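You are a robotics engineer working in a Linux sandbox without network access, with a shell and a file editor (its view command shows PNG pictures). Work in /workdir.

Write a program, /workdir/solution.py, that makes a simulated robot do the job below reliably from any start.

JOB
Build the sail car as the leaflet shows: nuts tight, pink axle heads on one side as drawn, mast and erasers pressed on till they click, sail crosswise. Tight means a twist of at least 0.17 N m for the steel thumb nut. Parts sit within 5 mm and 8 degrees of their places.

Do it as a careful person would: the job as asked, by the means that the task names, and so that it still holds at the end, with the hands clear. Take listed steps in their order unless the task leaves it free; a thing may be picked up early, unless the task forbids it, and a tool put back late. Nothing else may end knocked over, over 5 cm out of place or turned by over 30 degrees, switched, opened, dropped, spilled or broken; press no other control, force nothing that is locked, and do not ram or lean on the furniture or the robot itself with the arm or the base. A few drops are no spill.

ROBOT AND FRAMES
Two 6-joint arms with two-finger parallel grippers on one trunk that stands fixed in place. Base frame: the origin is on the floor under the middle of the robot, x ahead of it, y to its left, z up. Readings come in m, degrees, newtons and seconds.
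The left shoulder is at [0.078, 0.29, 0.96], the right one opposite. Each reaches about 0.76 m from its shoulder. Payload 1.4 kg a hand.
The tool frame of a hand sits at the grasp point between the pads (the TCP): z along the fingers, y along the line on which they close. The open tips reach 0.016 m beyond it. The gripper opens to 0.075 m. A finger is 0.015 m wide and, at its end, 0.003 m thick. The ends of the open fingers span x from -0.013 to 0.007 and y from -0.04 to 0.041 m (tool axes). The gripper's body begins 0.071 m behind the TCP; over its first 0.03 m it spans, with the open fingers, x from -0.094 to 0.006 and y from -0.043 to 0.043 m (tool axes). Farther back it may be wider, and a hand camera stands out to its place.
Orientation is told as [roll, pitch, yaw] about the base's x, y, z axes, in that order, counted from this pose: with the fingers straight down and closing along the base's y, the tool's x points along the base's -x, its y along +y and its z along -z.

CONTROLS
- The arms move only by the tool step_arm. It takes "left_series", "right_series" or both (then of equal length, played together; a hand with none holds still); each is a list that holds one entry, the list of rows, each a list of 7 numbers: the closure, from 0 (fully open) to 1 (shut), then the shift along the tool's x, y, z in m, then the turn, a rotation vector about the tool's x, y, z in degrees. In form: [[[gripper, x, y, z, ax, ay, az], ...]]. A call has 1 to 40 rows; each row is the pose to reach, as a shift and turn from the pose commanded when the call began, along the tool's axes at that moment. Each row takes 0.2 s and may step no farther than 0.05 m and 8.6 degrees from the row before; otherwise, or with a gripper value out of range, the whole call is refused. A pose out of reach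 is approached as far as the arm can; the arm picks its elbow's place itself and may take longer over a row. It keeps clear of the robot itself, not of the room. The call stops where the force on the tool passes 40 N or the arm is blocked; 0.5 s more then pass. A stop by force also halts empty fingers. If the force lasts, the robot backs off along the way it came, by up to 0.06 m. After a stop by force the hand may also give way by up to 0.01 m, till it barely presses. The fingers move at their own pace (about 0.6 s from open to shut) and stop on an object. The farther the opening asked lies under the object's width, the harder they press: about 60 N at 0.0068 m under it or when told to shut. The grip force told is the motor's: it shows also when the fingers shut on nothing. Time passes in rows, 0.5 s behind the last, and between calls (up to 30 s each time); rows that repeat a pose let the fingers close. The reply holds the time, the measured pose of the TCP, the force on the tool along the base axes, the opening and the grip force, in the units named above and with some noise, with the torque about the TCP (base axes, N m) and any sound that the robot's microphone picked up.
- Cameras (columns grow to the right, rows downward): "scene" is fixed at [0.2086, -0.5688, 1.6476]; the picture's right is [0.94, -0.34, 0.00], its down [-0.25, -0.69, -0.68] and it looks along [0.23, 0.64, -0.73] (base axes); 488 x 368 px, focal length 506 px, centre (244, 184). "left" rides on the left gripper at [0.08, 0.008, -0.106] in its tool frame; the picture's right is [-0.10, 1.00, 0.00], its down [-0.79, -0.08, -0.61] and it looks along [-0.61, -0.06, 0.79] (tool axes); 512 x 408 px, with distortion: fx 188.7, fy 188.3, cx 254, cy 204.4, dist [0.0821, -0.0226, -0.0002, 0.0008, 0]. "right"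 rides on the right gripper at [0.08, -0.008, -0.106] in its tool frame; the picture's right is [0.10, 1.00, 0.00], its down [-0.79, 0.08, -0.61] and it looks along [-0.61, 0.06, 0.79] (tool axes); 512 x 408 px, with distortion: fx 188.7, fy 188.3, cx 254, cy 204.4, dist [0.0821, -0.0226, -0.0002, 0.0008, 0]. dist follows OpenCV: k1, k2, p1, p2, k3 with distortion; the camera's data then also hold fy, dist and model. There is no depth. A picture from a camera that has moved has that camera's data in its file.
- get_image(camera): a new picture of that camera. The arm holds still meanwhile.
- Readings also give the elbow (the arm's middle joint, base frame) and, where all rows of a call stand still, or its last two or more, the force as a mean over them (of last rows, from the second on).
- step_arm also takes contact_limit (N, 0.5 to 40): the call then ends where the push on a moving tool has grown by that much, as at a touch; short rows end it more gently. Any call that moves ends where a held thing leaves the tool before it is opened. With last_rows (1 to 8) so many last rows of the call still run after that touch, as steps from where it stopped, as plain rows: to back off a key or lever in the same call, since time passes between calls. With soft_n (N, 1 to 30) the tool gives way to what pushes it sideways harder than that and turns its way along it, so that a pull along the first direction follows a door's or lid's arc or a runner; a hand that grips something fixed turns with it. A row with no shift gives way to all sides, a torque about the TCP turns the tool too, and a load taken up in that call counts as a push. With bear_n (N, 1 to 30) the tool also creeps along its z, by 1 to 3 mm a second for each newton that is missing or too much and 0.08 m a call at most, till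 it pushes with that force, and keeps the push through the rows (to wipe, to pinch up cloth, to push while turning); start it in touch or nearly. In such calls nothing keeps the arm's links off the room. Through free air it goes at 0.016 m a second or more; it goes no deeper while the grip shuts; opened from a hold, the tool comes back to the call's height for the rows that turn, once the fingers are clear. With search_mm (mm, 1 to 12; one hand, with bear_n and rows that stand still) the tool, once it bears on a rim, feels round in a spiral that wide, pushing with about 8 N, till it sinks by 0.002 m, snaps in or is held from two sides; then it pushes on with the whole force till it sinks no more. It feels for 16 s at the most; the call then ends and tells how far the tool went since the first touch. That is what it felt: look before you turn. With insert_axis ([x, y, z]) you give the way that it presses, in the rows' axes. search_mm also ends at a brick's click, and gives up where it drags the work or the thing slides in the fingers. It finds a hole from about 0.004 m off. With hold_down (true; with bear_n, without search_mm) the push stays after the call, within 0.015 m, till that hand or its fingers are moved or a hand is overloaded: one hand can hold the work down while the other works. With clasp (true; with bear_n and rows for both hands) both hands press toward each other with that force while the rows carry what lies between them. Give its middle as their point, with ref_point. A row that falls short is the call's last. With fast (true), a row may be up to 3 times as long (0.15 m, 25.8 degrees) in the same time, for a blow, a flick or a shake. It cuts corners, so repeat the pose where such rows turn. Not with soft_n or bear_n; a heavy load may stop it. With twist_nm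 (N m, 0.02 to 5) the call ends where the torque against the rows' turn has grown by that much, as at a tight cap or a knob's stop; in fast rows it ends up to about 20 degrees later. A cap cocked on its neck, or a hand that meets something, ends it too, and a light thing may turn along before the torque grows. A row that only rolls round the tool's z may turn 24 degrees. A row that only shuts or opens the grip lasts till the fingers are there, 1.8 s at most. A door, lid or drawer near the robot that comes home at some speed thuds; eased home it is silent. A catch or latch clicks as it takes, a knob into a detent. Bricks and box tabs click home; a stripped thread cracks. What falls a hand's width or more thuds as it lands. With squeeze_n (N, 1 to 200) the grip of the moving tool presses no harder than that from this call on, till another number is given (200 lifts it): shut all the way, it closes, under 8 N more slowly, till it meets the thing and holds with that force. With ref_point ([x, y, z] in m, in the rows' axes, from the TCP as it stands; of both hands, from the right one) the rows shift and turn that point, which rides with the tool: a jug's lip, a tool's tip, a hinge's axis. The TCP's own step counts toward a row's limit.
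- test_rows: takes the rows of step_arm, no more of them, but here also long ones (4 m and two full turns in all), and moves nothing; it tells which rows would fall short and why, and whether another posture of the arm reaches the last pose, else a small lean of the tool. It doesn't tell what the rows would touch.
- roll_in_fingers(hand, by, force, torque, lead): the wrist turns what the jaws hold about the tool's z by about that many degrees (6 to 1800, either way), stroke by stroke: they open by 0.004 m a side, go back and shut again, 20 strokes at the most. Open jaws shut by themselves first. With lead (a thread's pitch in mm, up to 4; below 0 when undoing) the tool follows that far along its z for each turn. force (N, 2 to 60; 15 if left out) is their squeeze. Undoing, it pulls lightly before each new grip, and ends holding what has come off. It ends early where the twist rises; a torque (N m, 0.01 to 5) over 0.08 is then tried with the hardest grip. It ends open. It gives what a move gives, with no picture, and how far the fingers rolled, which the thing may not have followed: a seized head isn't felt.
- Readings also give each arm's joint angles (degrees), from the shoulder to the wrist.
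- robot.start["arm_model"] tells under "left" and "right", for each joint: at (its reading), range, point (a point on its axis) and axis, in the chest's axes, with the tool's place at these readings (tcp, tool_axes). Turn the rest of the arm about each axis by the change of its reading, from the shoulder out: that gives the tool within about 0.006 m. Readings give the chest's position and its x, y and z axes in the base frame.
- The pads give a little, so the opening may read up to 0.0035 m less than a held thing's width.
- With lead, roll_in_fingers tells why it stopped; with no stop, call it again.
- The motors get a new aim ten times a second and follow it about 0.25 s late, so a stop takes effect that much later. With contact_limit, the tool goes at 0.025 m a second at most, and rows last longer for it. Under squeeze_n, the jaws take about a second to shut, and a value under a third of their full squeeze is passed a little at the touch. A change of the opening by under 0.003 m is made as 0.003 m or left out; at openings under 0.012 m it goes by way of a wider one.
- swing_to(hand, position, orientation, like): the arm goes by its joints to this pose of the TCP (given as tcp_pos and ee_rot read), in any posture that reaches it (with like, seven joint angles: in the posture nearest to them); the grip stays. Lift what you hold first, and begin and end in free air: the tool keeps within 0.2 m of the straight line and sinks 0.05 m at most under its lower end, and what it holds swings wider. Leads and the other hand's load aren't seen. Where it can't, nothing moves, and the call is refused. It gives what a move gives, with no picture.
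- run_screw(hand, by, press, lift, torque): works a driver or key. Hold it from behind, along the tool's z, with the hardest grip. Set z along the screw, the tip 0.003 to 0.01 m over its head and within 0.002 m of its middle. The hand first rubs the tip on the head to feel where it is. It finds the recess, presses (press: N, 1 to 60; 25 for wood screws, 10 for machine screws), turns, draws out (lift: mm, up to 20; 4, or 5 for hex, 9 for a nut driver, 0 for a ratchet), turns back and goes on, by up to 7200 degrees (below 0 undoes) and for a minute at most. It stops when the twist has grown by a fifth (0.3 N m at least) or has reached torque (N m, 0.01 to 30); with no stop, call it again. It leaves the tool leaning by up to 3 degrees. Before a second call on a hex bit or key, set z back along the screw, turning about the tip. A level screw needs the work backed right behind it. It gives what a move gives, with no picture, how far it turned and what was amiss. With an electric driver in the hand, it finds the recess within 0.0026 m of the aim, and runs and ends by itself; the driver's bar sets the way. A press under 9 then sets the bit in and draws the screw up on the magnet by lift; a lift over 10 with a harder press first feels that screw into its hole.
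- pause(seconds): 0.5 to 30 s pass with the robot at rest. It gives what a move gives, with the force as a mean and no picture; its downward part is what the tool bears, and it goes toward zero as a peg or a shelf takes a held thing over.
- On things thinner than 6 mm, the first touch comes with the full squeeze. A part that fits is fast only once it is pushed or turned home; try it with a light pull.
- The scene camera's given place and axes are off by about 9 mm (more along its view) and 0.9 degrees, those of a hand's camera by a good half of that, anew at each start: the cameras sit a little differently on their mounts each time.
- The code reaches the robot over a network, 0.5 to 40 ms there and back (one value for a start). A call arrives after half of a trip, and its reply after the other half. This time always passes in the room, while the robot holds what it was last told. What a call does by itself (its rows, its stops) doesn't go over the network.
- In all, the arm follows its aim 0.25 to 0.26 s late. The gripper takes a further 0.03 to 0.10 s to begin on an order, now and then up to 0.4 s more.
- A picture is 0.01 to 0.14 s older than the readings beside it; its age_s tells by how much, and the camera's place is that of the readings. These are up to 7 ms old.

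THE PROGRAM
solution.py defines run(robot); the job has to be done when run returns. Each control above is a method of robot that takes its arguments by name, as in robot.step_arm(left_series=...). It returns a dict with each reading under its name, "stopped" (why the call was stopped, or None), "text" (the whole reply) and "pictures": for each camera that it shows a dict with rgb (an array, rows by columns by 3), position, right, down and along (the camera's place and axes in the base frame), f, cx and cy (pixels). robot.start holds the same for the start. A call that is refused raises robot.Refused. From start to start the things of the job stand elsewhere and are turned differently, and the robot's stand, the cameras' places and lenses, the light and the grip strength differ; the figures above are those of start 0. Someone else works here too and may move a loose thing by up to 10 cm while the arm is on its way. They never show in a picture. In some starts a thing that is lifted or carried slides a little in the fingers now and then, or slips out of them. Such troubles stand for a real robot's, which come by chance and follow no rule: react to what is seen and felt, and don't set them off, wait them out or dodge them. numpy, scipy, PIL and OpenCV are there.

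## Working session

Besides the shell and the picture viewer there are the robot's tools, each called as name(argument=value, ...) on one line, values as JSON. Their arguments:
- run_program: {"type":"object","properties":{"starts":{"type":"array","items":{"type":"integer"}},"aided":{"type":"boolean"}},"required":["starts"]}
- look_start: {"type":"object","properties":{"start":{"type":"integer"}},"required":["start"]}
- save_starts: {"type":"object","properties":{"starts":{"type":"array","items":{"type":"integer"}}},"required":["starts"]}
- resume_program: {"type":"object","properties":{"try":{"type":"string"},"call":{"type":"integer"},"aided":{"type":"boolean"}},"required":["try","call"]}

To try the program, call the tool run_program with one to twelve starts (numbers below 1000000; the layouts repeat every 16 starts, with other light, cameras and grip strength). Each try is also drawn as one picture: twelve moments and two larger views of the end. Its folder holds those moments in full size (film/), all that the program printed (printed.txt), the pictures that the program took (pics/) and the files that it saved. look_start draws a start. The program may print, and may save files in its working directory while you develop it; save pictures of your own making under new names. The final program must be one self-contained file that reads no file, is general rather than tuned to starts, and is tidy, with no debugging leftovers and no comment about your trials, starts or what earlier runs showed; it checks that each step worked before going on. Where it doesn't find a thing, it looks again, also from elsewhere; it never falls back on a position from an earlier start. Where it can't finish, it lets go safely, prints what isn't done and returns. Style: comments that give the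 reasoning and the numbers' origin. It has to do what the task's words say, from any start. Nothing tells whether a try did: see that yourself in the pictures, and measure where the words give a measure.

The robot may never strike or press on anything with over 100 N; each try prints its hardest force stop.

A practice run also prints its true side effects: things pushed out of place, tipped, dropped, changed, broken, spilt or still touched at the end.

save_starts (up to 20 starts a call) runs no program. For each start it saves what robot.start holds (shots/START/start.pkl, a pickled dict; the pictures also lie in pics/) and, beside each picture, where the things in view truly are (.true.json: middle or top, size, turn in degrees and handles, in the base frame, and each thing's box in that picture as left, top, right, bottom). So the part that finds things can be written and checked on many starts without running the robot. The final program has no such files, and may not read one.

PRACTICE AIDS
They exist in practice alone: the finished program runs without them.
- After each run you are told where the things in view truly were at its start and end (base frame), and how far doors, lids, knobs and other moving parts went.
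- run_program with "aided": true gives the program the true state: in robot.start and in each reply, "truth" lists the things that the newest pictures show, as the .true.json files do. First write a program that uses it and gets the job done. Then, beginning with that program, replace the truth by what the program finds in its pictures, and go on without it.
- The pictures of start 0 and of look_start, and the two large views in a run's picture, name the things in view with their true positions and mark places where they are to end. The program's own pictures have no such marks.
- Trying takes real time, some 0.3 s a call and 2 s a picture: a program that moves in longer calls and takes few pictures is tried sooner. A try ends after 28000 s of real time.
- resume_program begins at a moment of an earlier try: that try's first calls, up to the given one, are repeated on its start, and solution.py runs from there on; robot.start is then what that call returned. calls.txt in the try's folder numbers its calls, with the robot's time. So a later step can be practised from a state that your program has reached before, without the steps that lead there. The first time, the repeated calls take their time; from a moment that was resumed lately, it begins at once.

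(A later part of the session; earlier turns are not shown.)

```bash
cd /workdir; cat src/f_move.py src/h_handle.py
```

```text
# ---------------------------------------------------------------------------------------------
# Moving among the things.
# ---------------------------------------------------------------------------------------------

class Moving:
    """The two arms, the things on the table, and the ways to move the one among the other."""

    def __init__(self, robot):
        self.robot, self.heard, self.random = robot, '', np.random.default_rng(1)
        self.left, self.right = self.arms = Arm('left', robot.start), Arm('right', robot.start)
        self.board, self.table, self.shelf, self.chassis = make_board(), make_table(), make_shelf(), make_chassis()
        self.deck, self.mast, self.sail = make_deck(), make_mast(), make_sail()
        self.nuts = [make_nut(), make_nut()]
        self.wheels = [make_wheel(x, y) for x, y in WHEEL_STORES]
        self.axles = [make_axle(x) for x in AXLE_STORES]
        self.hubs = [make_eraser('hub eraser', WHITE, along((x, y + 18.2, 8.3), -Y)) for x, y in HUB_STORES]
        self.cap = make_eraser('mast eraser', ORANGE, None)
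        self.parts = [self.deck, *self.nuts, *self.wheels, *self.axles, *self.hubs, self.mast, self.sail, self.cap]

    def other(self, arm):
        return self.right if arm is self.left else self.left

    def standing(self, but=()):
        """The things whose places are known and that no hand holds."""
        loads = [arm.load for arm in self.arms]
        things = [self.board, self.table, self.shelf, self.chassis] + [p for p in self.parts if p.known]
        self.shelf.T = self.right.flaws.base
        return [thing for thing in things if thing not in loads and thing not in but]

    def everything(self):
        return self.standing() + self.left.things + self.right.things

    def call(self, control, **arguments):
        reply = getattr(self.robot, control)(**arguments)
        for arm in self.arms:
            arm.take(reply)
        self.heard += ' '.join(line for line in reply['text'].splitlines() if 'sound' in line or 'heard' in line)
        return reply

    def anchor(self, arm):
        """Rows count from the pose last told, which no reading gives; swing_to tells the arm a known one."""
        aim = arm.q
        rot = Rotation.from_matrix(arm.read[:3, :3] @ DOWN).as_euler('xyz', degrees=True)
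        try:
            self.call('swing_to', hand=arm.name, position=list(arm.read[:3, 3] / 1000), orientation=list(rot))
        except self.robot.Refused:
            pass
        arm.aim = aim

    def send(self, series, **options):
        """Plays each arm's joint aims, a row each."""
        limit = 3 if options.get('fast') else 1
        for arm, aims in series.items():
            series[arm] = []
            for a, b in zip([arm.aim] + aims, aims):
                step = offset(chain(a, arm.side)[2], chain(b, arm.side)[2])
                n = 1 + int(max(np.linalg.norm(step[:3]) / 48, np.linalg.norm(step[3:]) / 8.3) / limit)
                series[arm] += list(np.linspace(a, b, n + (n > 1) + 1)[1:])
        length = max(map(len, series.values()))
        for first in range(0, length, 40):
            part = {arm: (aims + aims[-1:] * length)[first:min(first + 40, length)] for arm, aims in series.items()}
            reply = self.call('step_arm', **{arm.name + '_series': [arm.rows(aims)] for arm, aims in part.items()}, **options)
            for arm, aims in part.items():
                arm.aim = arm.q if reply['stopped'] else aims[-1]
            if reply['stopped']:
                raise Trouble(reply['stopped'])

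    def grip(self, arm, opening, squeeze=None):
        arm.opening = opening
        self.send({arm: [arm.aim]}, **({'squeeze_n': float(squeeze)} if squeeze else {}))

    def follow(self, arm, corners, pace, free=True, **options):
        """Takes the joints through these readings. Each aim leads by the joint's friction and droop."""
        leads = [FRICTION * np.clip((b - a) / 0.2, -1, 1) for a, b in zip([arm.q] + corners, corners)]
        aims = [q + lead + arm.droop for q, lead in zip(corners, leads)]
        self.send({arm: arm.paced([arm.aim] + aims, pace, 24 if options.get('fast') else min(8, pace / 3))}, **options)
        if free:
            arm.droop = arm.droop + 0.3 * np.clip(corners[-1] - arm.q, -1, 1)

    def glide(self, arm, T, pace=14.0, free=True):
        """Moves the tool in a straight line. free: nothing is going to be touched."""
        step = offset(arm.T, T)
        n = 1 + int(np.linalg.norm(step[:3]) / 25 + np.linalg.norm(step[3:]) / 8)
        self.follow(arm, [arm.flaws.joints(between(arm.T, T, (i + 1) / n)) for i in range(n)], pace, free)

    def home_in(self, arm, T, at, tolerance, slack=None, tries=5):
        """
        The joints stick and slip, so a move ends a mm or two off. This corrects the aims till the tool's point
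        `at` is within the tolerance of where pose T has it; along the direction `slack` it may be 2.5 times that.
        """
        care = np.eye(3) if slack is None else np.eye(3) - 0.6 * np.outer(slack, slack)
        for left in range(tries, -1, -1):
            miss, tilt = care @ (apply(T, at) - apply(arm.T, at)), turn_of(T @ inv(arm.T))
            if np.linalg.norm(miss) < tolerance and np.linalg.norm(tilt) < 1.5 or not left:
                return np.linalg.norm(miss) < tolerance
            R = arm.flaws.base[:3, :3]
            J = block_diag(care @ R, 0.7 * R) @ jacobian(arm.flaws.bent(arm.q), arm.side, at)
            step = np.linalg.solve(J.T @ J + 0.5 * np.eye(6), J.T @ np.r_[miss, 0.7 * tilt])
            bound = 2.5 * FRICTION + np.abs(step)
            self.send({arm: [arm.q + arm.droop + np.clip(arm.aim + 0.9 * step - arm.q - arm.droop, -bound, bound)]})

    def room(self, arm, q, within, but=(), alone=False):
        """How far the arm with its load would be from everything else at these joint readings."""
        things = self.standing(but) + ([] if alone else self.other(arm).things)
        gap = clearance(arm.show(q, None, max(arm.gap, arm.opening)), things, within)
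        arm.show()
        return gap

    def passable(self, arm, a, b, ends, but):
        """Whether the joints' straight way from a to b is clear: by 18 mm, or less near the trip's tight ends."""
        length, share = np.abs(b - a) @ [9, 9, 8, 4.5, 4, 2.2] / 1.6 + 1e-6, 0.0      # about the mm that the hand goes
        while share < 1:
            q = a + share * (b - a)
            p = chain(q, arm.side)[2][:3, 3]
            need = min([18] + [gap + 0.12 * np.linalg.norm(p - end) for end, gap in ends])
            gap = self.room(arm, q, need + 30, but)
            if gap < need:
                return False
            share += max(8, gap - need / 2) / length
        return True

    def travel(self, arm, goal, but=()):
        """Takes the arm round the things to a tool pose or to joint readings."""
        goal = arm.flaws.joints(goal) if goal.ndim == 2 else goal
        ends = [(chain(q, arm.side)[2][:3, 3], 0.6 * self.room(arm, q, 30, but) - 1.5) for q in (arm.q, goal)]
        # Leaning the upper arm back lifts the hand; bending the elbow with it draws the hand in as well.
        lifts = [np.array([0, -back, bend, -bend / 2, 0, 0]) for back, bend in ((0, 0), (4, 0), (10, 0), (20, 5), (25, 25))]
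        ways = sorted(([arm.q + a, goal + b] for a in lifts for b in lifts),
                      key=lambda way: sum(np.abs(np.diff([arm.q] + way + [goal], axis=0)) @ [1, 1, 1, 0.5, 0.5, 0.5]))
        ways += [[arm.q + a, PARKED, goal + b] for a in lifts for b in lifts]
        known = {}
        for way in ways:
            corners = [arm.q] + way + [goal]
            for a, b in sorted(zip(corners, corners[1:]), key=lambda leg: np.abs(leg[0] - leg[1]).sum()):
                key = (*a, *b)
                if key not in known:
                    known[key] = (b > LOWEST).all() and (b < HIGHEST).all() and self.passable(arm, a, b, ends, but)
                if not known[key]:
                    break
            else:
                corners = [b for a, b in zip(corners, corners[1:]) if np.abs(b - a).max() > 0] or [goal]
                return self.follow(arm, corners, 45)
        raise NoWay('no free way for the %s hand' % arm.name)

    def park(self, arm):
        if np.abs(arm.q - PARKED).max() > 5:
            self.travel(arm, PARKED)


# ---------------------------------------------------------------------------------------------
# Choosing grasps, picking parts up, and bringing them to their places.
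# ---------------------------------------------------------------------------------------------

PLAY = 4.0          # the least gap between an opened finger and the part, in mm
# The corners of the fingertips; then those of the fingers' heels, the body, the motor and the camera.
TIP_CORNERS = np.array([(x, y, TIP) for x in (7.2, -5.2) for y in (-1, 1)])
BULK = np.array([(x, y, -64) for x in (-96, 7) for y in (-47, 47)] + [(-55, 0, -44), (-80, 0, -150), (-44, 36, -150),
                (-44, -36, -150), (-80, 0, -240), (-5, 0, -240), (66, 25, -95), (66, -25, -95), (95, 25, -115),
                (95, -25, -115), (112, 0, -142)])


def backed_off(T, length):
    """Tool poses drawn back from a grasp: halfway between upward and back along the fingers, between the pads."""
    up = unit(Z - T[..., :3, 1] * T[..., 2:3, 1])
    T = T.copy()
    T[..., :3, 3] += length * unit(up - T[..., :3, 2])
    return T


def crowding(fingers, bulk):
    """The cost of these gaps: the fingertips are placed to about 1 mm, the rest of the hand to about 5."""
    cost = (np.maximum(3.5 - fingers, 0) / 1.5) ** 2 + (np.maximum(20 - bulk, 0) / 7) ** 2
    return np.where((fingers > 0.8) & (bulk > 7), cost, np.inf)


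class Stay:
    """All the ways for an arm to hold a part while it goes through some poses; the hand is open at the last."""

    def __init__(self, arm, part, poses):
        self.arm, self.part = arm, part
        self.places = np.array(poses)[:, None] @ part.likes
        tools = self.places[:, :, None] @ part.grasps
        self.tools = np.concatenate([tools, backed_off(tools[-1:], 35)])
        unease, self.q = arm.unease(self.tools)
        tips = np.einsum('...ij,...pj->...pi', tools[-1, ..., :3, :3], TIP_CORNERS * np.c_[
            np.ones(len(part.widths)), part.widths / 2 + PLAY + 2.4, np.ones(len(part.widths))][:, None])
        tips, bulk = tips + tools[-1, ..., None, :3, 3], BULK @ tools[-1, ..., :3, :3].swapaxes(-1, -2) + tools[-1, ..., None, :3, 3]
        self.ease = unease.max(0)
        self.cost = self.ease + crowding(*[(p[..., 2] - ground(p)).min(-1) for p in (tips, bulk)])
        self.checked = np.zeros(self.cost.shape, bool)

    def check(self, like, g, things):
        """Replaces the cost of one way, which so far knows of the ground alone, by its true one."""
        if not self.checked[like, g]:
            arm, fingers, bulk = self.arm, 3.5, 20
            for T, q in list(zip(self.tools[:, like, g], self.q[:, like, g]))[::-1]:
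                if crowding(fingers, bulk) < np.inf:
                    arm.show(q, T, self.part.widths[g] + 2 * PLAY)
                    fingers = clearance(arm.fingers, things, fingers)
                    bulk = clearance([arm.palm] + arm.links, things, bulk)
            cost = max(self.cost[like, g], self.ease[like, g] + crowding(fingers, bulk))
            # Poses close to a crowded one are likely to be crowded too, and are put back in the queue.
            close = np.abs(self.tools[-1, ..., :3, :] - self.tools[-1, like, g, :3]) @ [1, 1, 1, 0.02]
            self.cost[(close.sum(-1) < 1.0) & ~self.checked] += 0.25 * min(cost - self.cost[like, g], 2)
            self.cost[like, g], self.checked[like, g] = cost, True


class Plan:
    """An arm, a grasp, and the part's poses (of those that look the same) where it is taken and put."""

    def __init__(self, source, goal, s, d, g, cost):
        self.arm, self.part, self.cost = source.arm, source.part, cost
        self.like, self.places = self.part.likes[s], goal.places[:, d]
        self.grasp, self.width = self.part.grasps[g], self.part.widths[g]


class Handling(Seeing):

    def suits(self, arm, part, g):
        """Whether the part keeps clear of the hand that holds it, but for the pads."""
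        if (arm.side, g) not in part.roomy:
            arm.show(PARKED, part.T @ part.grasps[g], part.widths[g] + 1.5)
            part.roomy[arm.side, g] = clearance([part], arm.fingers, 1) > 0 and clearance([part], [arm.palm], 6) >= 6
        return part.roomy[arm.side, g]

    def plan(self, part, source, goal, arms=None, rate=None, patience=150):
        """
        The best way to take the part from the poses `source` (lifted, lying) through the poses `goal`, or None.
        rate(stay) may add costs for the ways to hold it at the goal.
        """
        pairs = [(Stay(arm, part, source), Stay(arm, part, goal)) for arm in arms or self.arms]
        own = [part.costs.astype(float) for _ in pairs]
        for _, stay in pairs if rate else ():
            extra = rate(stay)
            stay.ease, stay.cost = stay.ease + extra, stay.cost + extra
        best = None
        for count in range(patience):
            totals = np.array([a.cost.min(0) + b.cost.min(0) + c for (a, b), c in zip(pairs, own)])
            n, g = np.unravel_index(totals.argmin(), totals.shape)
            if totals[n, g] + 0.3 + count / 50 >= (best.cost if best else np.inf):
                break
            (a, b), arm = pairs[n], pairs[n][0].arm
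            s, d = a.cost[:, g].argmin(), b.cost[:, g].argmin()
            things = self.standing([part]) + self.other(arm).show(PARKED)
            if self.suits(arm, part, g):
                b.check(d, g, things)
                if b.cost[d, g] < np.inf:
                    a.check(s, g, things)
            else:
                own[n][g] = np.inf
            cost = a.cost[s, g] + b.cost[d, g] + own[n][g]
            if cost < (best.cost if best else np.inf):
                best = Plan(a, b, s, d, g, cost)
        for arm in self.arms:
            arm.show()
        return best

    def lying(self, part, T):
        return [shifted(T, part.way_out * Z), T]

    def opening_at(self, arm, T, width, part):
        """The widest opening, up to 9 mm a side more than the part needs, that doesn't crowd the fingers."""
        q, gaps = arm.flaws.joints(T), []
        openings = np.minimum(width + 2 * np.array([PLAY, 6.5, 9]), FULL_GAP)
        for opening in openings:
            arm.show(q, T, opening)
            gaps.append(clearance(arm.fingers, self.standing([part]), 4))
        arm.show()
        return float(openings[np.array(gaps) > gaps[0] - 0.5].max())

    def pick(self, plan):
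        arm, part = plan.arm, plan.part
        part.T = part.T @ plan.like
        self.park(self.other(arm))
        arm.opening = self.opening_at(arm, part.T @ plan.grasp, plan.width, part)
        self.travel(arm, backed_off(part.T @ plan.grasp, 35))
        if not self.look([arm], {part: part.doubt})[part]:
            part.lose()
            self.hunt_all(self.views[arm])
            raise Trouble('the %s is no longer where it was' % part.name)
        T = part.T @ plan.grasp
        self.glide(arm, backed_off(T, 14))
        self.home_in(arm, backed_off(T, 14), TIP * Z, 1.5)
        self.glide(arm, backed_off(T, 0.5), 9)
        self.home_in(arm, T, TIP * Z, 1.0, tries=3)
        miss = offset(T, arm.T)
        self.grip(arm, 0, part.squeeze)
        part.stored = part.fitted = False
        if not -5 < arm.gap - plan.width < 2.5:
            self.let_go(arm, plan.width, part)
            part.sure = False
            raise Trouble('the %s is not between the pads' % part.name)
        # The pads centre the part and square it up; the other errors stay in the hold.
        arm.load, arm.hold, arm.width = part, inv(plan.grasp @ nudge(miss * [1, 0, 1, 0, 1, 0])), plan.width
        self.glide(arm, shifted(arm.T, part.way_out * Z), 12, free=False)

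    def check_hold(self, arm, helper=()):
        """Looks how the part lies in the hand."""
        part = arm.load
        if arm.gap > arm.width - 6:
            views = {each: self.shoot(each) for each in (arm, *helper)}
            homes = {view: view.T for view in views.values()}
            for doubt in (SNUG, SLIPPED):
                if self.study(views, {part: doubt})[part]:
                    return
                for view, home in homes.items():
                    view.T = home
        raise Trouble('the %s is not in the hand as it was taken' % part.name)

    def tool_for(self, arm, place):
        return place @ inv(arm.hold)

    def relax(self, arm):
        """Takes the strain out of the soft joints, so that the hand stays where it is when it lets go."""
        self.send({arm: arm.paced([arm.aim, arm.q + arm.droop], 15)})

    def let_go(self, arm, width=None, part=None):
        part, width = part or arm.load, width or arm.width
        arm.load = None
        self.grip(arm, self.opening_at(arm, arm.T, width, part))
        self.glide(arm, backed_off(arm.T, 35), 12)
```

```bash
cd /workdir; cat src/g_see.py; cat dev/dbg.py dev/rec.py dev/e7.py dev/lib.py
```

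```text
# ---------------------------------------------------------------------------------------------
# Finding the board, the hands and the parts.
# ---------------------------------------------------------------------------------------------

SEEN = 0.42     # a thing counts as seen where this share of its edges is found; chance gives up to 0.35


def hues(rgb):
    tones = tone(rgb)
    return (tones - tones.mean(-1, keepdims=True)).astype(np.float32)


class Seeing(Moving):

    def shoot(self, arm):
        view = View(self.robot.get_image(camera=arm.name)['pictures'][arm.name])
        view.T = arm.T @ arm.mount
        return view

    def find_board(self, views):
        """Lays the pictures flat on the board's level and slides the kit's plan over them. Returns its pose."""
        cell = 5.0
        floor = np.dstack(np.broadcast_arrays(np.arange(100, 900, cell)[:, None], np.arange(-700, 800, cell), BOARD_HEIGHT))
        flat = np.zeros(floor.shape, np.float32)
        for view in views:
            px = view.project(floor)
            colours = hues(view.sample(px, view.rgb).clip(0, 255)) - np.median(hues(view.rgb[::4, ::4]), axis=(0, 1))
            flat += np.clip(colours, -0.3, 0.3) * view.inside(px)[..., None]
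        xs, ys = np.arange(-250, 251, cell), np.arange(-450, 451, cell)
        eye, points = 5000 * Z, np.dstack(np.broadcast_arrays(xs[:, None], ys, 0.0)).reshape(-1, 3)
        plan = hues(render(self.standing([self.shelf]), eye, unit(points - eye))[1]).reshape(len(xs), len(ys), 3)
        near = ((np.abs(xs) < 185)[:, None] & (np.abs(ys) < 390))
        plan = (plan - plan[near].mean(0)) * near[..., None]
        best = (-np.inf,)
        for yaw in range(-30, 31, 3):
            turned_plan = cv2.warpAffine(plan, cv2.getRotationMatrix2D((len(ys) // 2, len(xs) // 2), yaw, 1), plan.shape[1::-1])
            _, score, _, (j, i) = cv2.minMaxLoc(cv2.matchTemplate(flat, turned_plan, cv2.TM_CCORR))
            best = max(best, (score, i, j, yaw))
        _, i, j, yaw = best
        return pose(floor[i + len(xs) // 2, j + len(ys) // 2], spin(2, yaw))

    def survey(self):
        """Finds the board, each camera's mount and the first true place of each hand."""
        starts = {name: View(picture) for name, picture in self.robot.start['pictures'].items()}
        evidence = list(starts.values())
        for arm in self.arms:
            self.anchor(arm)
        for arm in self.arms:
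            views, calibrated = [starts[arm.name]], False
            for x, y, distance in ((-90, 70, 290), (-20, 130, 340), (-60, 0, 380), (0, 200, 300)):
                if not self.left.flaws.fixes:
                    board = self.find_board(evidence)
                    for each in self.arms:
                        each.flaws.chest = inv(board) @ each.chest
                        each.refresh()
                self.watch(arm, [(x, arm.side * y, 0)], distance, room=60)
                view = self.shoot(arm)
                views.append(view)
                evidence.append(copy.copy(view))
                evidence[-1].T = arm.read @ arm.mount
                calibrated = calibrated or arm.calibrate(views)
                view.T = arm.T @ arm.mount
                if calibrated and self.study({arm: view})[arm]:
                    self.hunt_all(view)
                    break
            else:
                raise Trouble('the %s hand finds no kit board' % arm.name)

    def study(self, views, doubts=None, strained=False):
        """
        Fits the hands' views and the things in `doubts` (thing: covariance). A hand learns from its view unless
        it is `strained` by pressing. Tells for each arm and thing whether it was seen; if not, it stays as it was.
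        """
        loose, riders, doubts = {}, {}, doubts or {}
        for arm, view in views.items():
            loose[view] = arm.T, 2 * arm.flaws.doubt(arm.q) + strained * spread(3, 3, 3, 1, 1, 1)
            riders.update({thing: view for thing in arm.hand + [arm.load] * bool(arm.load)})
        holders = {arm.load: arm for arm in self.arms}
        for thing, doubt in doubts.items():
            loose[thing] = holders[thing].T @ pose(10 * Z) if thing in holders else pose(thing.centre), doubt
        things = self.standing(doubts) + [t for t in doubts if t not in holders] + self.left.things + self.right.things
        marks = [self.board, self.chassis] + [p for p in self.parts if p.stored and p not in doubts]
        fit = Fit(list(views.values()), things, marks + list(doubts), loose, riders)
        seen = {thing: fit.share([thing]) > SEEN for thing in doubts}
        seen.update({arm: fit.share(marks, view) > 0.4 for arm, view in views.items()})
        self.note(fit, views, marks, doubts)
        for thing in doubts:
            if not seen[thing]:
                thing.T = fit.homes[thing]
            elif thing in holders:
                holders[thing].hold = inv(holders[thing].palm.T) @ thing.T
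        for part in marks[2:]:
            if fit.weights([part]).sum() > 40 and fit.share([part]) < 0.2 < fit.share(marks) - 0.3:
                part.lose()
        for arm, view in views.items():
            if seen[arm] and not strained:
                arm.flaws.learn(arm.q, view.T @ inv(arm.mount), fit.doubt(view))
        for arm in self.arms:
            arm.refresh()
        self.views = views
        return seen

    def note(self, *arguments):
        pass

    def look(self, arms, doubts=None, strained=False):
        return self.study({arm: self.shoot(arm) for arm in arms}, doubts, strained)

    def watch(self, arm, points, distance, across=None, room=22):
        """
        Takes a hand to where its camera sees the points from about that distance: from high up, or, given
        directions `across`, as squarely across them as it can.
        """
        points = np.array(points, float)
        # The fingers fill the lower half of the picture, so the points are put into the upper one.
        sights = unit([(x, y, 1) for x in (-0.45, 0, 0.45) for y in (-0.65, -0.35)])
        turns = np.array([spin(2, yaw) @ spin(0, roll) @ spin(1, -pitch) @ DOWN for yaw in range(-150, 151, 15)
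                          for pitch in range(-10, 71, 10) for roll in (-20, 0, 20)])
        poses = np.tile(np.eye(4), (len(turns), len(sights), 1, 1))
        lines = np.einsum('tij,sj->tsi', turns @ arm.mount[:3, :3], sights)
        poses[..., :3, :3] = turns[:, None]
        poses[..., :3, 3] = points.mean(0) - distance * lines - (turns @ arm.mount[:3, 3])[:, None]
        cost, q = arm.unease(poses)
        cost += np.abs(q - arm.q) @ [1, 1, 1, 0.5, 0.5, 0.5] / 100 + 2 * np.abs(sights[:, 0])
        cost += 3 * (1 + lines[..., 2]) if across is None else sum(8 * (lines @ unit(d)) ** 2 for d in across)
        cost += 30 * np.maximum(lines[..., 2] + 0.4, 0)       # looking down, it has the board in view as well
        cost[poses[..., 2, 3] < room + TIP] = np.inf
        for i in np.argsort(cost, axis=None)[:400]:
            i = np.unravel_index(i, cost.shape)
            eye = (poses[i] @ arm.mount)[:3, 3]
            if cost[i] == np.inf:
                break
            if self.room(arm, q[i], room) < room:
                continue
            far = render(self.standing() + self.other(arm).things + arm.show(q[i], poses[i]), eye, unit(points - eye))[0]
            arm.show()
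            if (far > np.linalg.norm(points - eye, axis=1) - 14).all():
                try:
                    return self.travel(arm, poses[i])
                except NoWay:
                    pass
        raise NoWay('no place from which the %s hand sees it' % arm.name)

    def strays(self, view):
        """The view without the edges that the model accounts for, and the rays to those left on the bare ground."""
        things, eye = self.everything(), view.T[:3, 3]
        known = np.zeros(view.size[::-1], np.uint8)
        known[tuple(np.rint(view.project(edges_of(view, things, things, 1.5).points)).astype(int).T[::-1])] = 1
        unknown = 1 - cv2.dilate(known, cv2.getStructuringElement(cv2.MORPH_ELLIPSE, (5, 5))).reshape(-1, 1)
        rest = copy.copy(view)
        rest.known_slopes = {blur: view.slopes(blur) * unknown for blur in (1.2, 2.5)}
        steep = np.linalg.norm(rest.slopes(1.2), axis=1).reshape(known.shape)[::2, ::2] > 0.15
        rays = view.rays(2 * np.argwhere(steep)[:, ::-1])
        far = np.minimum(render(things, eye, rays)[0], 1e4)
        points = eye + far[:, None] * rays
        return rest, rays[(np.abs(points[:, 2] - ground(points)) < 0.5) & (far < 450)]

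    def lies(self, part, view, spot):
        """Ways for the part to lie near a spot, each as (how well the picture agrees, pose, whether it is level)."""
        ways = [(spin(2, yaw) @ rest[:3, :3], None, 0) for rest in part.rests
                for yaw in ([0] if part.round and abs(rest[2, 2]) > 0.99 else range(0, 360, 15 if part.reach > 20 else 30))]
        # It may also hang from the board's edge down onto the table.
        for outward, edge in ((X, 150), (-X, 150), (Y, 350), (-Y, 350)):
            if abs(spot @ outward - edge) < 2 * part.reach:
                ways += [(turn(np.degrees(np.arcsin(-TABLE_TOP / span / part.reach)) * np.cross(Z, outward)) @ R, outward, edge)
                         for R, _, tilted in ways if not tilted and max(abs(R[2, 2]), abs(R[:, 2] @ outward)) > 0.8
                         for span in ((1.3, 0.96, 0.76) if abs(R[2, 2]) > 0.8 else (1.5,))]
        steps, found = np.linspace(-1, 1, 21) * (10 + 0.5 * part.reach), []
        for R, outward, edge in ways:
            spots = spot + np.array([(x, y, 0) for x in steps for y in steps])
            wire = (part.wire - part.middle) @ R.T
            spots[:, 2] = (TABLE_TOP if edge else ground(spots)) - wire[:, 2].min()
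            sunk = (ground(spots[:, None] + wire) - wire[:, 2]).max(1) - spots[:, 2]
            spots = spots[(sunk < 3) & (spots @ outward < edge + 0.75 * part.reach if edge else True)]
            if len(spots):
                part.T = pose(spots[np.linalg.norm(spots - spot, axis=1).argmin()] - R @ part.middle, R)
                edges = edges_of(view, [self.board, self.table, part], [part], 2.5 + part.reach / 20)
                if len(edges) > 12:
                    scores = edges.agreement(view.project(edges.points - part.centre + spots[:, None]),
                                             1.2 if part.reach < 30 else 2.5)
                    found.append((scores.max(), shifted(part.T, spots[scores.argmax()] - part.centre), not edge))
        return found

    def hunt(self, view, part):
        """Looks for a part among the stray edges of a view, and tells whether it is found."""
        (rest, rays), eye, found = self.strays(view), view.T[:3, 3], []
        points = (eye + rays * ((part.rests[0][2, 3] - eye[2]) / rays[:, 2:]))[::1 + len(rays) // 1500]
        near = np.linalg.norm(points[:, None] - points, axis=2) < part.reach
        best = 0.62, part.T, None       # the best of many tries has to be better than a single one
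        for _ in range(8):
            if len(points) and near.sum(1).max() > 8:
                group = near[near.sum(1).argmax()].copy()
                found += sorted(self.lies(part, rest, points[group].mean(0)), key=lambda way: -way[0])[:3]
                near[:, group] = False
        for score, T, level in sorted(found, key=lambda way: -way[0])[:7]:
            part.T, things = T, self.everything() + [part]
            if score > 0.2 and clearance([part], self.standing(), 1) > -5:
                doubt = LEVEL + spread(1, 1, 0, 0, 0, 6) if level else TILTED
                fit = Fit([view], things, [part], {part: (pose(part.centre), doubt)}, {})
                edges = edges_of(rest, things, [part])
                fresh = edges.agreement(view.project(edges.points)[None], 1.2)[0] if len(edges) else 0
                merit = 0.7 * fit.share([part]) + 0.5 * fresh - 0.03 * (not level)
                self.note2(part, score, level, fit.share([part]), merit, fresh)
                if merit > best[0]:
                    best = merit, part.T, 2 * fit.doubt(part) + 0.1 * doubt
        part.T, part.known = best[1], best[2] is not None
        if part.known:
            part.doubt, part.sure = best[2], best[0] > 0.8 and np.linalg.norm(part.centre - eye) < 230
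        return part.known

    def hunt_all(self, view):
        """Steel goes last: its edges may have any colour, so another part could pass for it."""
        missed = set()
        for part in sorted(self.parts, key=lambda part: part.name == 'nut'):
            if not part.known and part.name not in missed and not self.hunt(view, part):
                missed.add(part.name)

    def peer(self, point, distance):
        """Looks at a point with the nearer free hand, and for all parts that are missing."""
        for arm in sorted(self.arms, key=lambda arm: np.linalg.norm(apply(arm.flaws.base, ROOT * [1, arm.side, 1]) - point)):
            if not arm.load:
                try:
                    self.park(self.other(arm))
                    self.watch(arm, [point], distance)
                except NoWay:
                    continue
                if self.look([arm])[arm]:
                    return self.hunt_all(self.views[arm])

    def seek(self, part):
        """Looks from one place after the other, beginning near the part's last one, and then from close by."""
        spots = [np.array([x, y, 0.0]) for x in (-140, 0, 130) for y in (-270, -90, 90, 270)]
        for spot in [None] + 2 * sorted(spots, key=lambda spot: np.linalg.norm(spot - part.centre)):
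            if spot is not None:
                self.peer(spot, 250 + self.random.uniform(-40, 40))
            if part.known and not part.sure:
                part.lose()
                self.peer(part.centre, 160)
                part.sure = part.known and np.linalg.norm(part.centre - min(
                    (view.T[:3, 3] for view in self.views.values()), key=lambda eye: np.linalg.norm(eye - part.centre))) < 230
            if part.known and part.sure:
                return
        raise Trouble('the %s is nowhere to be seen' % part.name)

    def note2(self, *arguments):
        pass

def _overlay(view, things, wanted, z=2, hand=()):
    im = cv2.resize(view.rgb.astype(np.uint8), None, fx=z, fy=z, interpolation=cv2.INTER_CUBIC)
    e = edges_of(view, things, wanted, 3)
    for p in view.project(e.points):
        q = np.rint((p+0.5)*z-0.5).astype(int); im[q[1], q[0]] = (255, 0, 0)
    return im
_N = [0]
_F = open('dbg.txt', 'w', buffering=1)
def dbg(*a): print('#%d t%.0f c%.0f' % (calls(), LOG[-1][2].get('time_s', 0), time.process_time()), *a, file=_F)
def calls(): return len(LOG) - 1 + BASE[0]
BASE = [0]
def r1(v): return np.round(np.asarray(v, float), 1) + 0
def _note(self, fit, views, marks, doubts):
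    _N[0] += 1; s = 'L%d' % _N[0]
    for arm, v in views.items():
        s += ' %s %.2f n%d x%s' % (arm.name[0], fit.share(marks, v), sum(len(e) for e in fit.sets if e.view is v), r1(fit.x[fit.block(v)]))
        if SAVE: cv2.imwrite('look%03d%s.jpg' % (_N[0], arm.name[0]), _overlay(v, fit.things, fit.wanted)[..., ::-1], [1, 90])
    for t in doubts: s += ' | %s %.2f n%d x%s p%s z%s' % (t.name, fit.share([t]), fit.weights([t]).sum(), r1(fit.x[fit.block(t)]), r1(t.p), np.round(t.axis, 2) + 0)
    dbg(s)
SAVE = True
Seeing.note = _note
def _wrap(cls, name, after):
    f = getattr(cls, name)
    def g(self, *a, **k):
        o = f(self, *a, **k); after(self, o, *a, **k); return o
    setattr(cls, name, g)
_M = [0]
def _n2(self, part, score, level, share, merit, fresh): _M[0] = max(_M[0], merit)
Seeing.note2 = _n2
def _hunted(self, o, view, part):
    dbg('hunt', part.name, o, '%.2f' % _M[0], *((r1(part.centre), np.round(part.axis, 2), part.sure) if o else ())); _M[0] = 0
_wrap(Seeing, 'hunt', _hunted)
def _planned(self, o, part, *a, **k):
    if o: dbg('plan', part.name, o.arm.name, 'cost %.1f' % o.cost, 'z src', np.round((part.T @ o.like @ o.grasp)[:3, 2], 2), 'dst', np.round((o.places[-1] @ o.grasp)[:3, 2], 2), 'q', np.round(o.arm.flaws.joints(o.places[-1] @ o.grasp)))
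    else: dbg('plan', part.name, None)
_wrap(Handling, 'plan', _planned)
_wrap(Moving, 'home_in', lambda self, o, arm, T, at, *a, **k: dbg('  home', o, r1(apply(arm.T, at) - apply(T, at)), r1(turn_of(arm.T @ inv(T)))))
_wrap(Moving, 'grip', lambda self, o, arm, *a, **k: dbg('  grip', arm.name, *a, 'gap %.1f' % arm.gap))

_ARM = ('q', 'aim', 'droop', 'opening', 'mount', 'hold', 'width')
_PART = ('T', 'known', 'sure', 'stored', 'doubt', 'fitted')
def checkpoint(c, name, **extra):
    st = dict(call=calls(), chassis=c.chassis.T, parts=[{k: getattr(p, k) for k in _PART} for p in c.parts], extra=extra,
              arms=[dict({k: getattr(a, k, None) for k in _ARM}, flaws=dict(a.flaws.__dict__), load=c.parts.index(a.load) if a.load else None) for a in c.arms],
              start=START[0])
    pickle.dump(st, open('cp_%s.pkl' % name, 'wb')); dbg('checkpoint', name); print('checkpoint', name, calls())
START = [None]
def restore(cls, robot):
    """A fresh object, or, in a resumed try, the one of the checkpoint named in dev/resume.txt."""
    if robot.start['time_s'] < 0.5:
        START[0] = robot.start
        return cls(robot), None
    st = pickle.load(open('/workdir/' + open('/workdir/dev/resume.txt').read().strip(), 'rb'))
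    now, robot.start = robot.start, st['start']; START[0] = st['start']; BASE[0] = st['call']
    c = cls(robot); c.chassis.T = st['chassis']
    for p, d in zip(c.parts, st['parts']): p.__dict__.update(d)
    for a, d in zip(c.arms, st['arms']):
        a.flaws.__dict__.update(d.pop('flaws')); n = d.pop('load'); a.__dict__.update(d)
        a.load = None if n is None else c.parts[n]; q = a.q; a.take(now)
        if np.abs(q - a.q).max() > 0.3: print('resume: joints differ', a.q - q)
    return c, st['extra']
def said(reply=None):
    return [l for l in (reply or LOG[-1][2])['text'].splitlines() if not l.startswith(('left_', 'right_', 'chest', 'time_s'))]

import time, pickle, os, sys
np.set_printoptions(precision=2, suppress=True, linewidth=170)
LOG = []
class Rec:
    def __init__(s, robot): s.r = robot; s.start = robot.start; s.Refused = robot.Refused; LOG.append(('start', {}, robot.start))
    def __getattr__(s, n):
        f = getattr(s.r, n)
        def g(**k):
            o = f(**k); LOG.append((n, k, o)); return o
        return g
def dump(): pickle.dump(LOG, open('log.pkl', 'wb'))
def feed_test(c, arm, place, contact, depth):
    """place: final part pose; contact: height over it at first touch"""
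    at = arm.hold[:3, 3]
    T = lambda h: c.tool_for(arm, shifted(place, h * Z))
    c.glide(arm, T(contact + 2.5), 9)
    c.home_in(arm, T(contact + 2), at, 0.4, Z, 6)
    for h in (contact - 4, -3):
        c.glide(arm, T(h), 5, free=False)
        dbg('fed to', h, 'part at', r1(arm.load.p - place[:3, 3]), r1(turn_of(arm.load.T @ inv(place))), said())
def run(robot):
    robot = Rec(robot)
    try:
        c, extra = restore(Handling, robot)
        c.survey()
        for p in c.nuts + [c.cap]: c.seek(p)
        checkpoint(c, 'found')
        place = pose((0, 0, 36))
        plan = c.plan(c.deck, c.lying(c.deck, c.deck.T), [shifted(place, 30 * Z), place])
        c.pick(plan); arm = plan.arm
        c.travel(arm, c.tool_for(arm, plan.places[0]))
        c.check_hold(arm)
        feed_test(c, arm, plan.places[-1], 20, 20)
        c.relax(arm); c.let_go(arm)
        c.look([arm], {c.deck: LEVEL})
        checkpoint(c, 'deck')
        nut = min(c.nuts, key=lambda n: -n.axis[2]); place = pose((-28, 0, 47))
        plan = c.plan(nut, c.lying(nut, nut.T), [shifted(place, 22 * Z), place])
        c.pick(plan); arm = plan.arm
        c.travel(arm, c.tool_for(arm, plan.places[0]))
        c.check_hold(arm)
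        checkpoint(c, 'nuthover', place=plan.places[-1], arm=arm.name)
        feed_test(c, arm, plan.places[-1], 12, 12)
        c.look([arm], {nut: SNUG}, True)
    finally:
        dump()
import glob, pickle, sys, time
for _f in sorted(glob.glob('/workdir/src/[a-i]_*.py')): exec(compile(open(_f).read(), _f, 'exec'))
np.set_printoptions(precision=2, suppress=True, linewidth=170)
CENTRE={0:(.498,.095),2:(.498,.095),3:(.498,.095),12:(.498,.095),1:(.498,.045),7:(.498,.045),9:(.498,.045),10:(.498,.045),4:(.498,-.005),11:(.498,-.005),5:(.448,.045),6:(.448,.095),13:(.448,.095),15:(.448,.095),8:(.448,-.005),14:(.448,.145)}
import json
def truth(s, name):
    out=[]
    for cam in ('scene','left','right'):
        for t in json.load(open(f'/workdir/shots/{s%16}/pics/000_{cam}.true.json'))['things']:
            if name in t['name'] and not any(np.allclose(t['centre'],o['centre'],atol=0.002) for o in out): out.append(t)
    return out
def board_of(s, p): return (np.array(p)-np.r_[CENTRE[s%16],.751])*1000
def runviews(run):
    log=pickle.load(open(f'{run}/log.pkl','rb'))
    ps=[o['pictures'][k['camera']] for n,k,o in log if n=='get_image'][-4:]
    out=[]
    for p,(n,T,A) in zip(ps,pickle.load(open(f'{run}/views.pkl','rb'))):
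        v=View(p); v.T=T; out.append((n,v,A))
    return out
```

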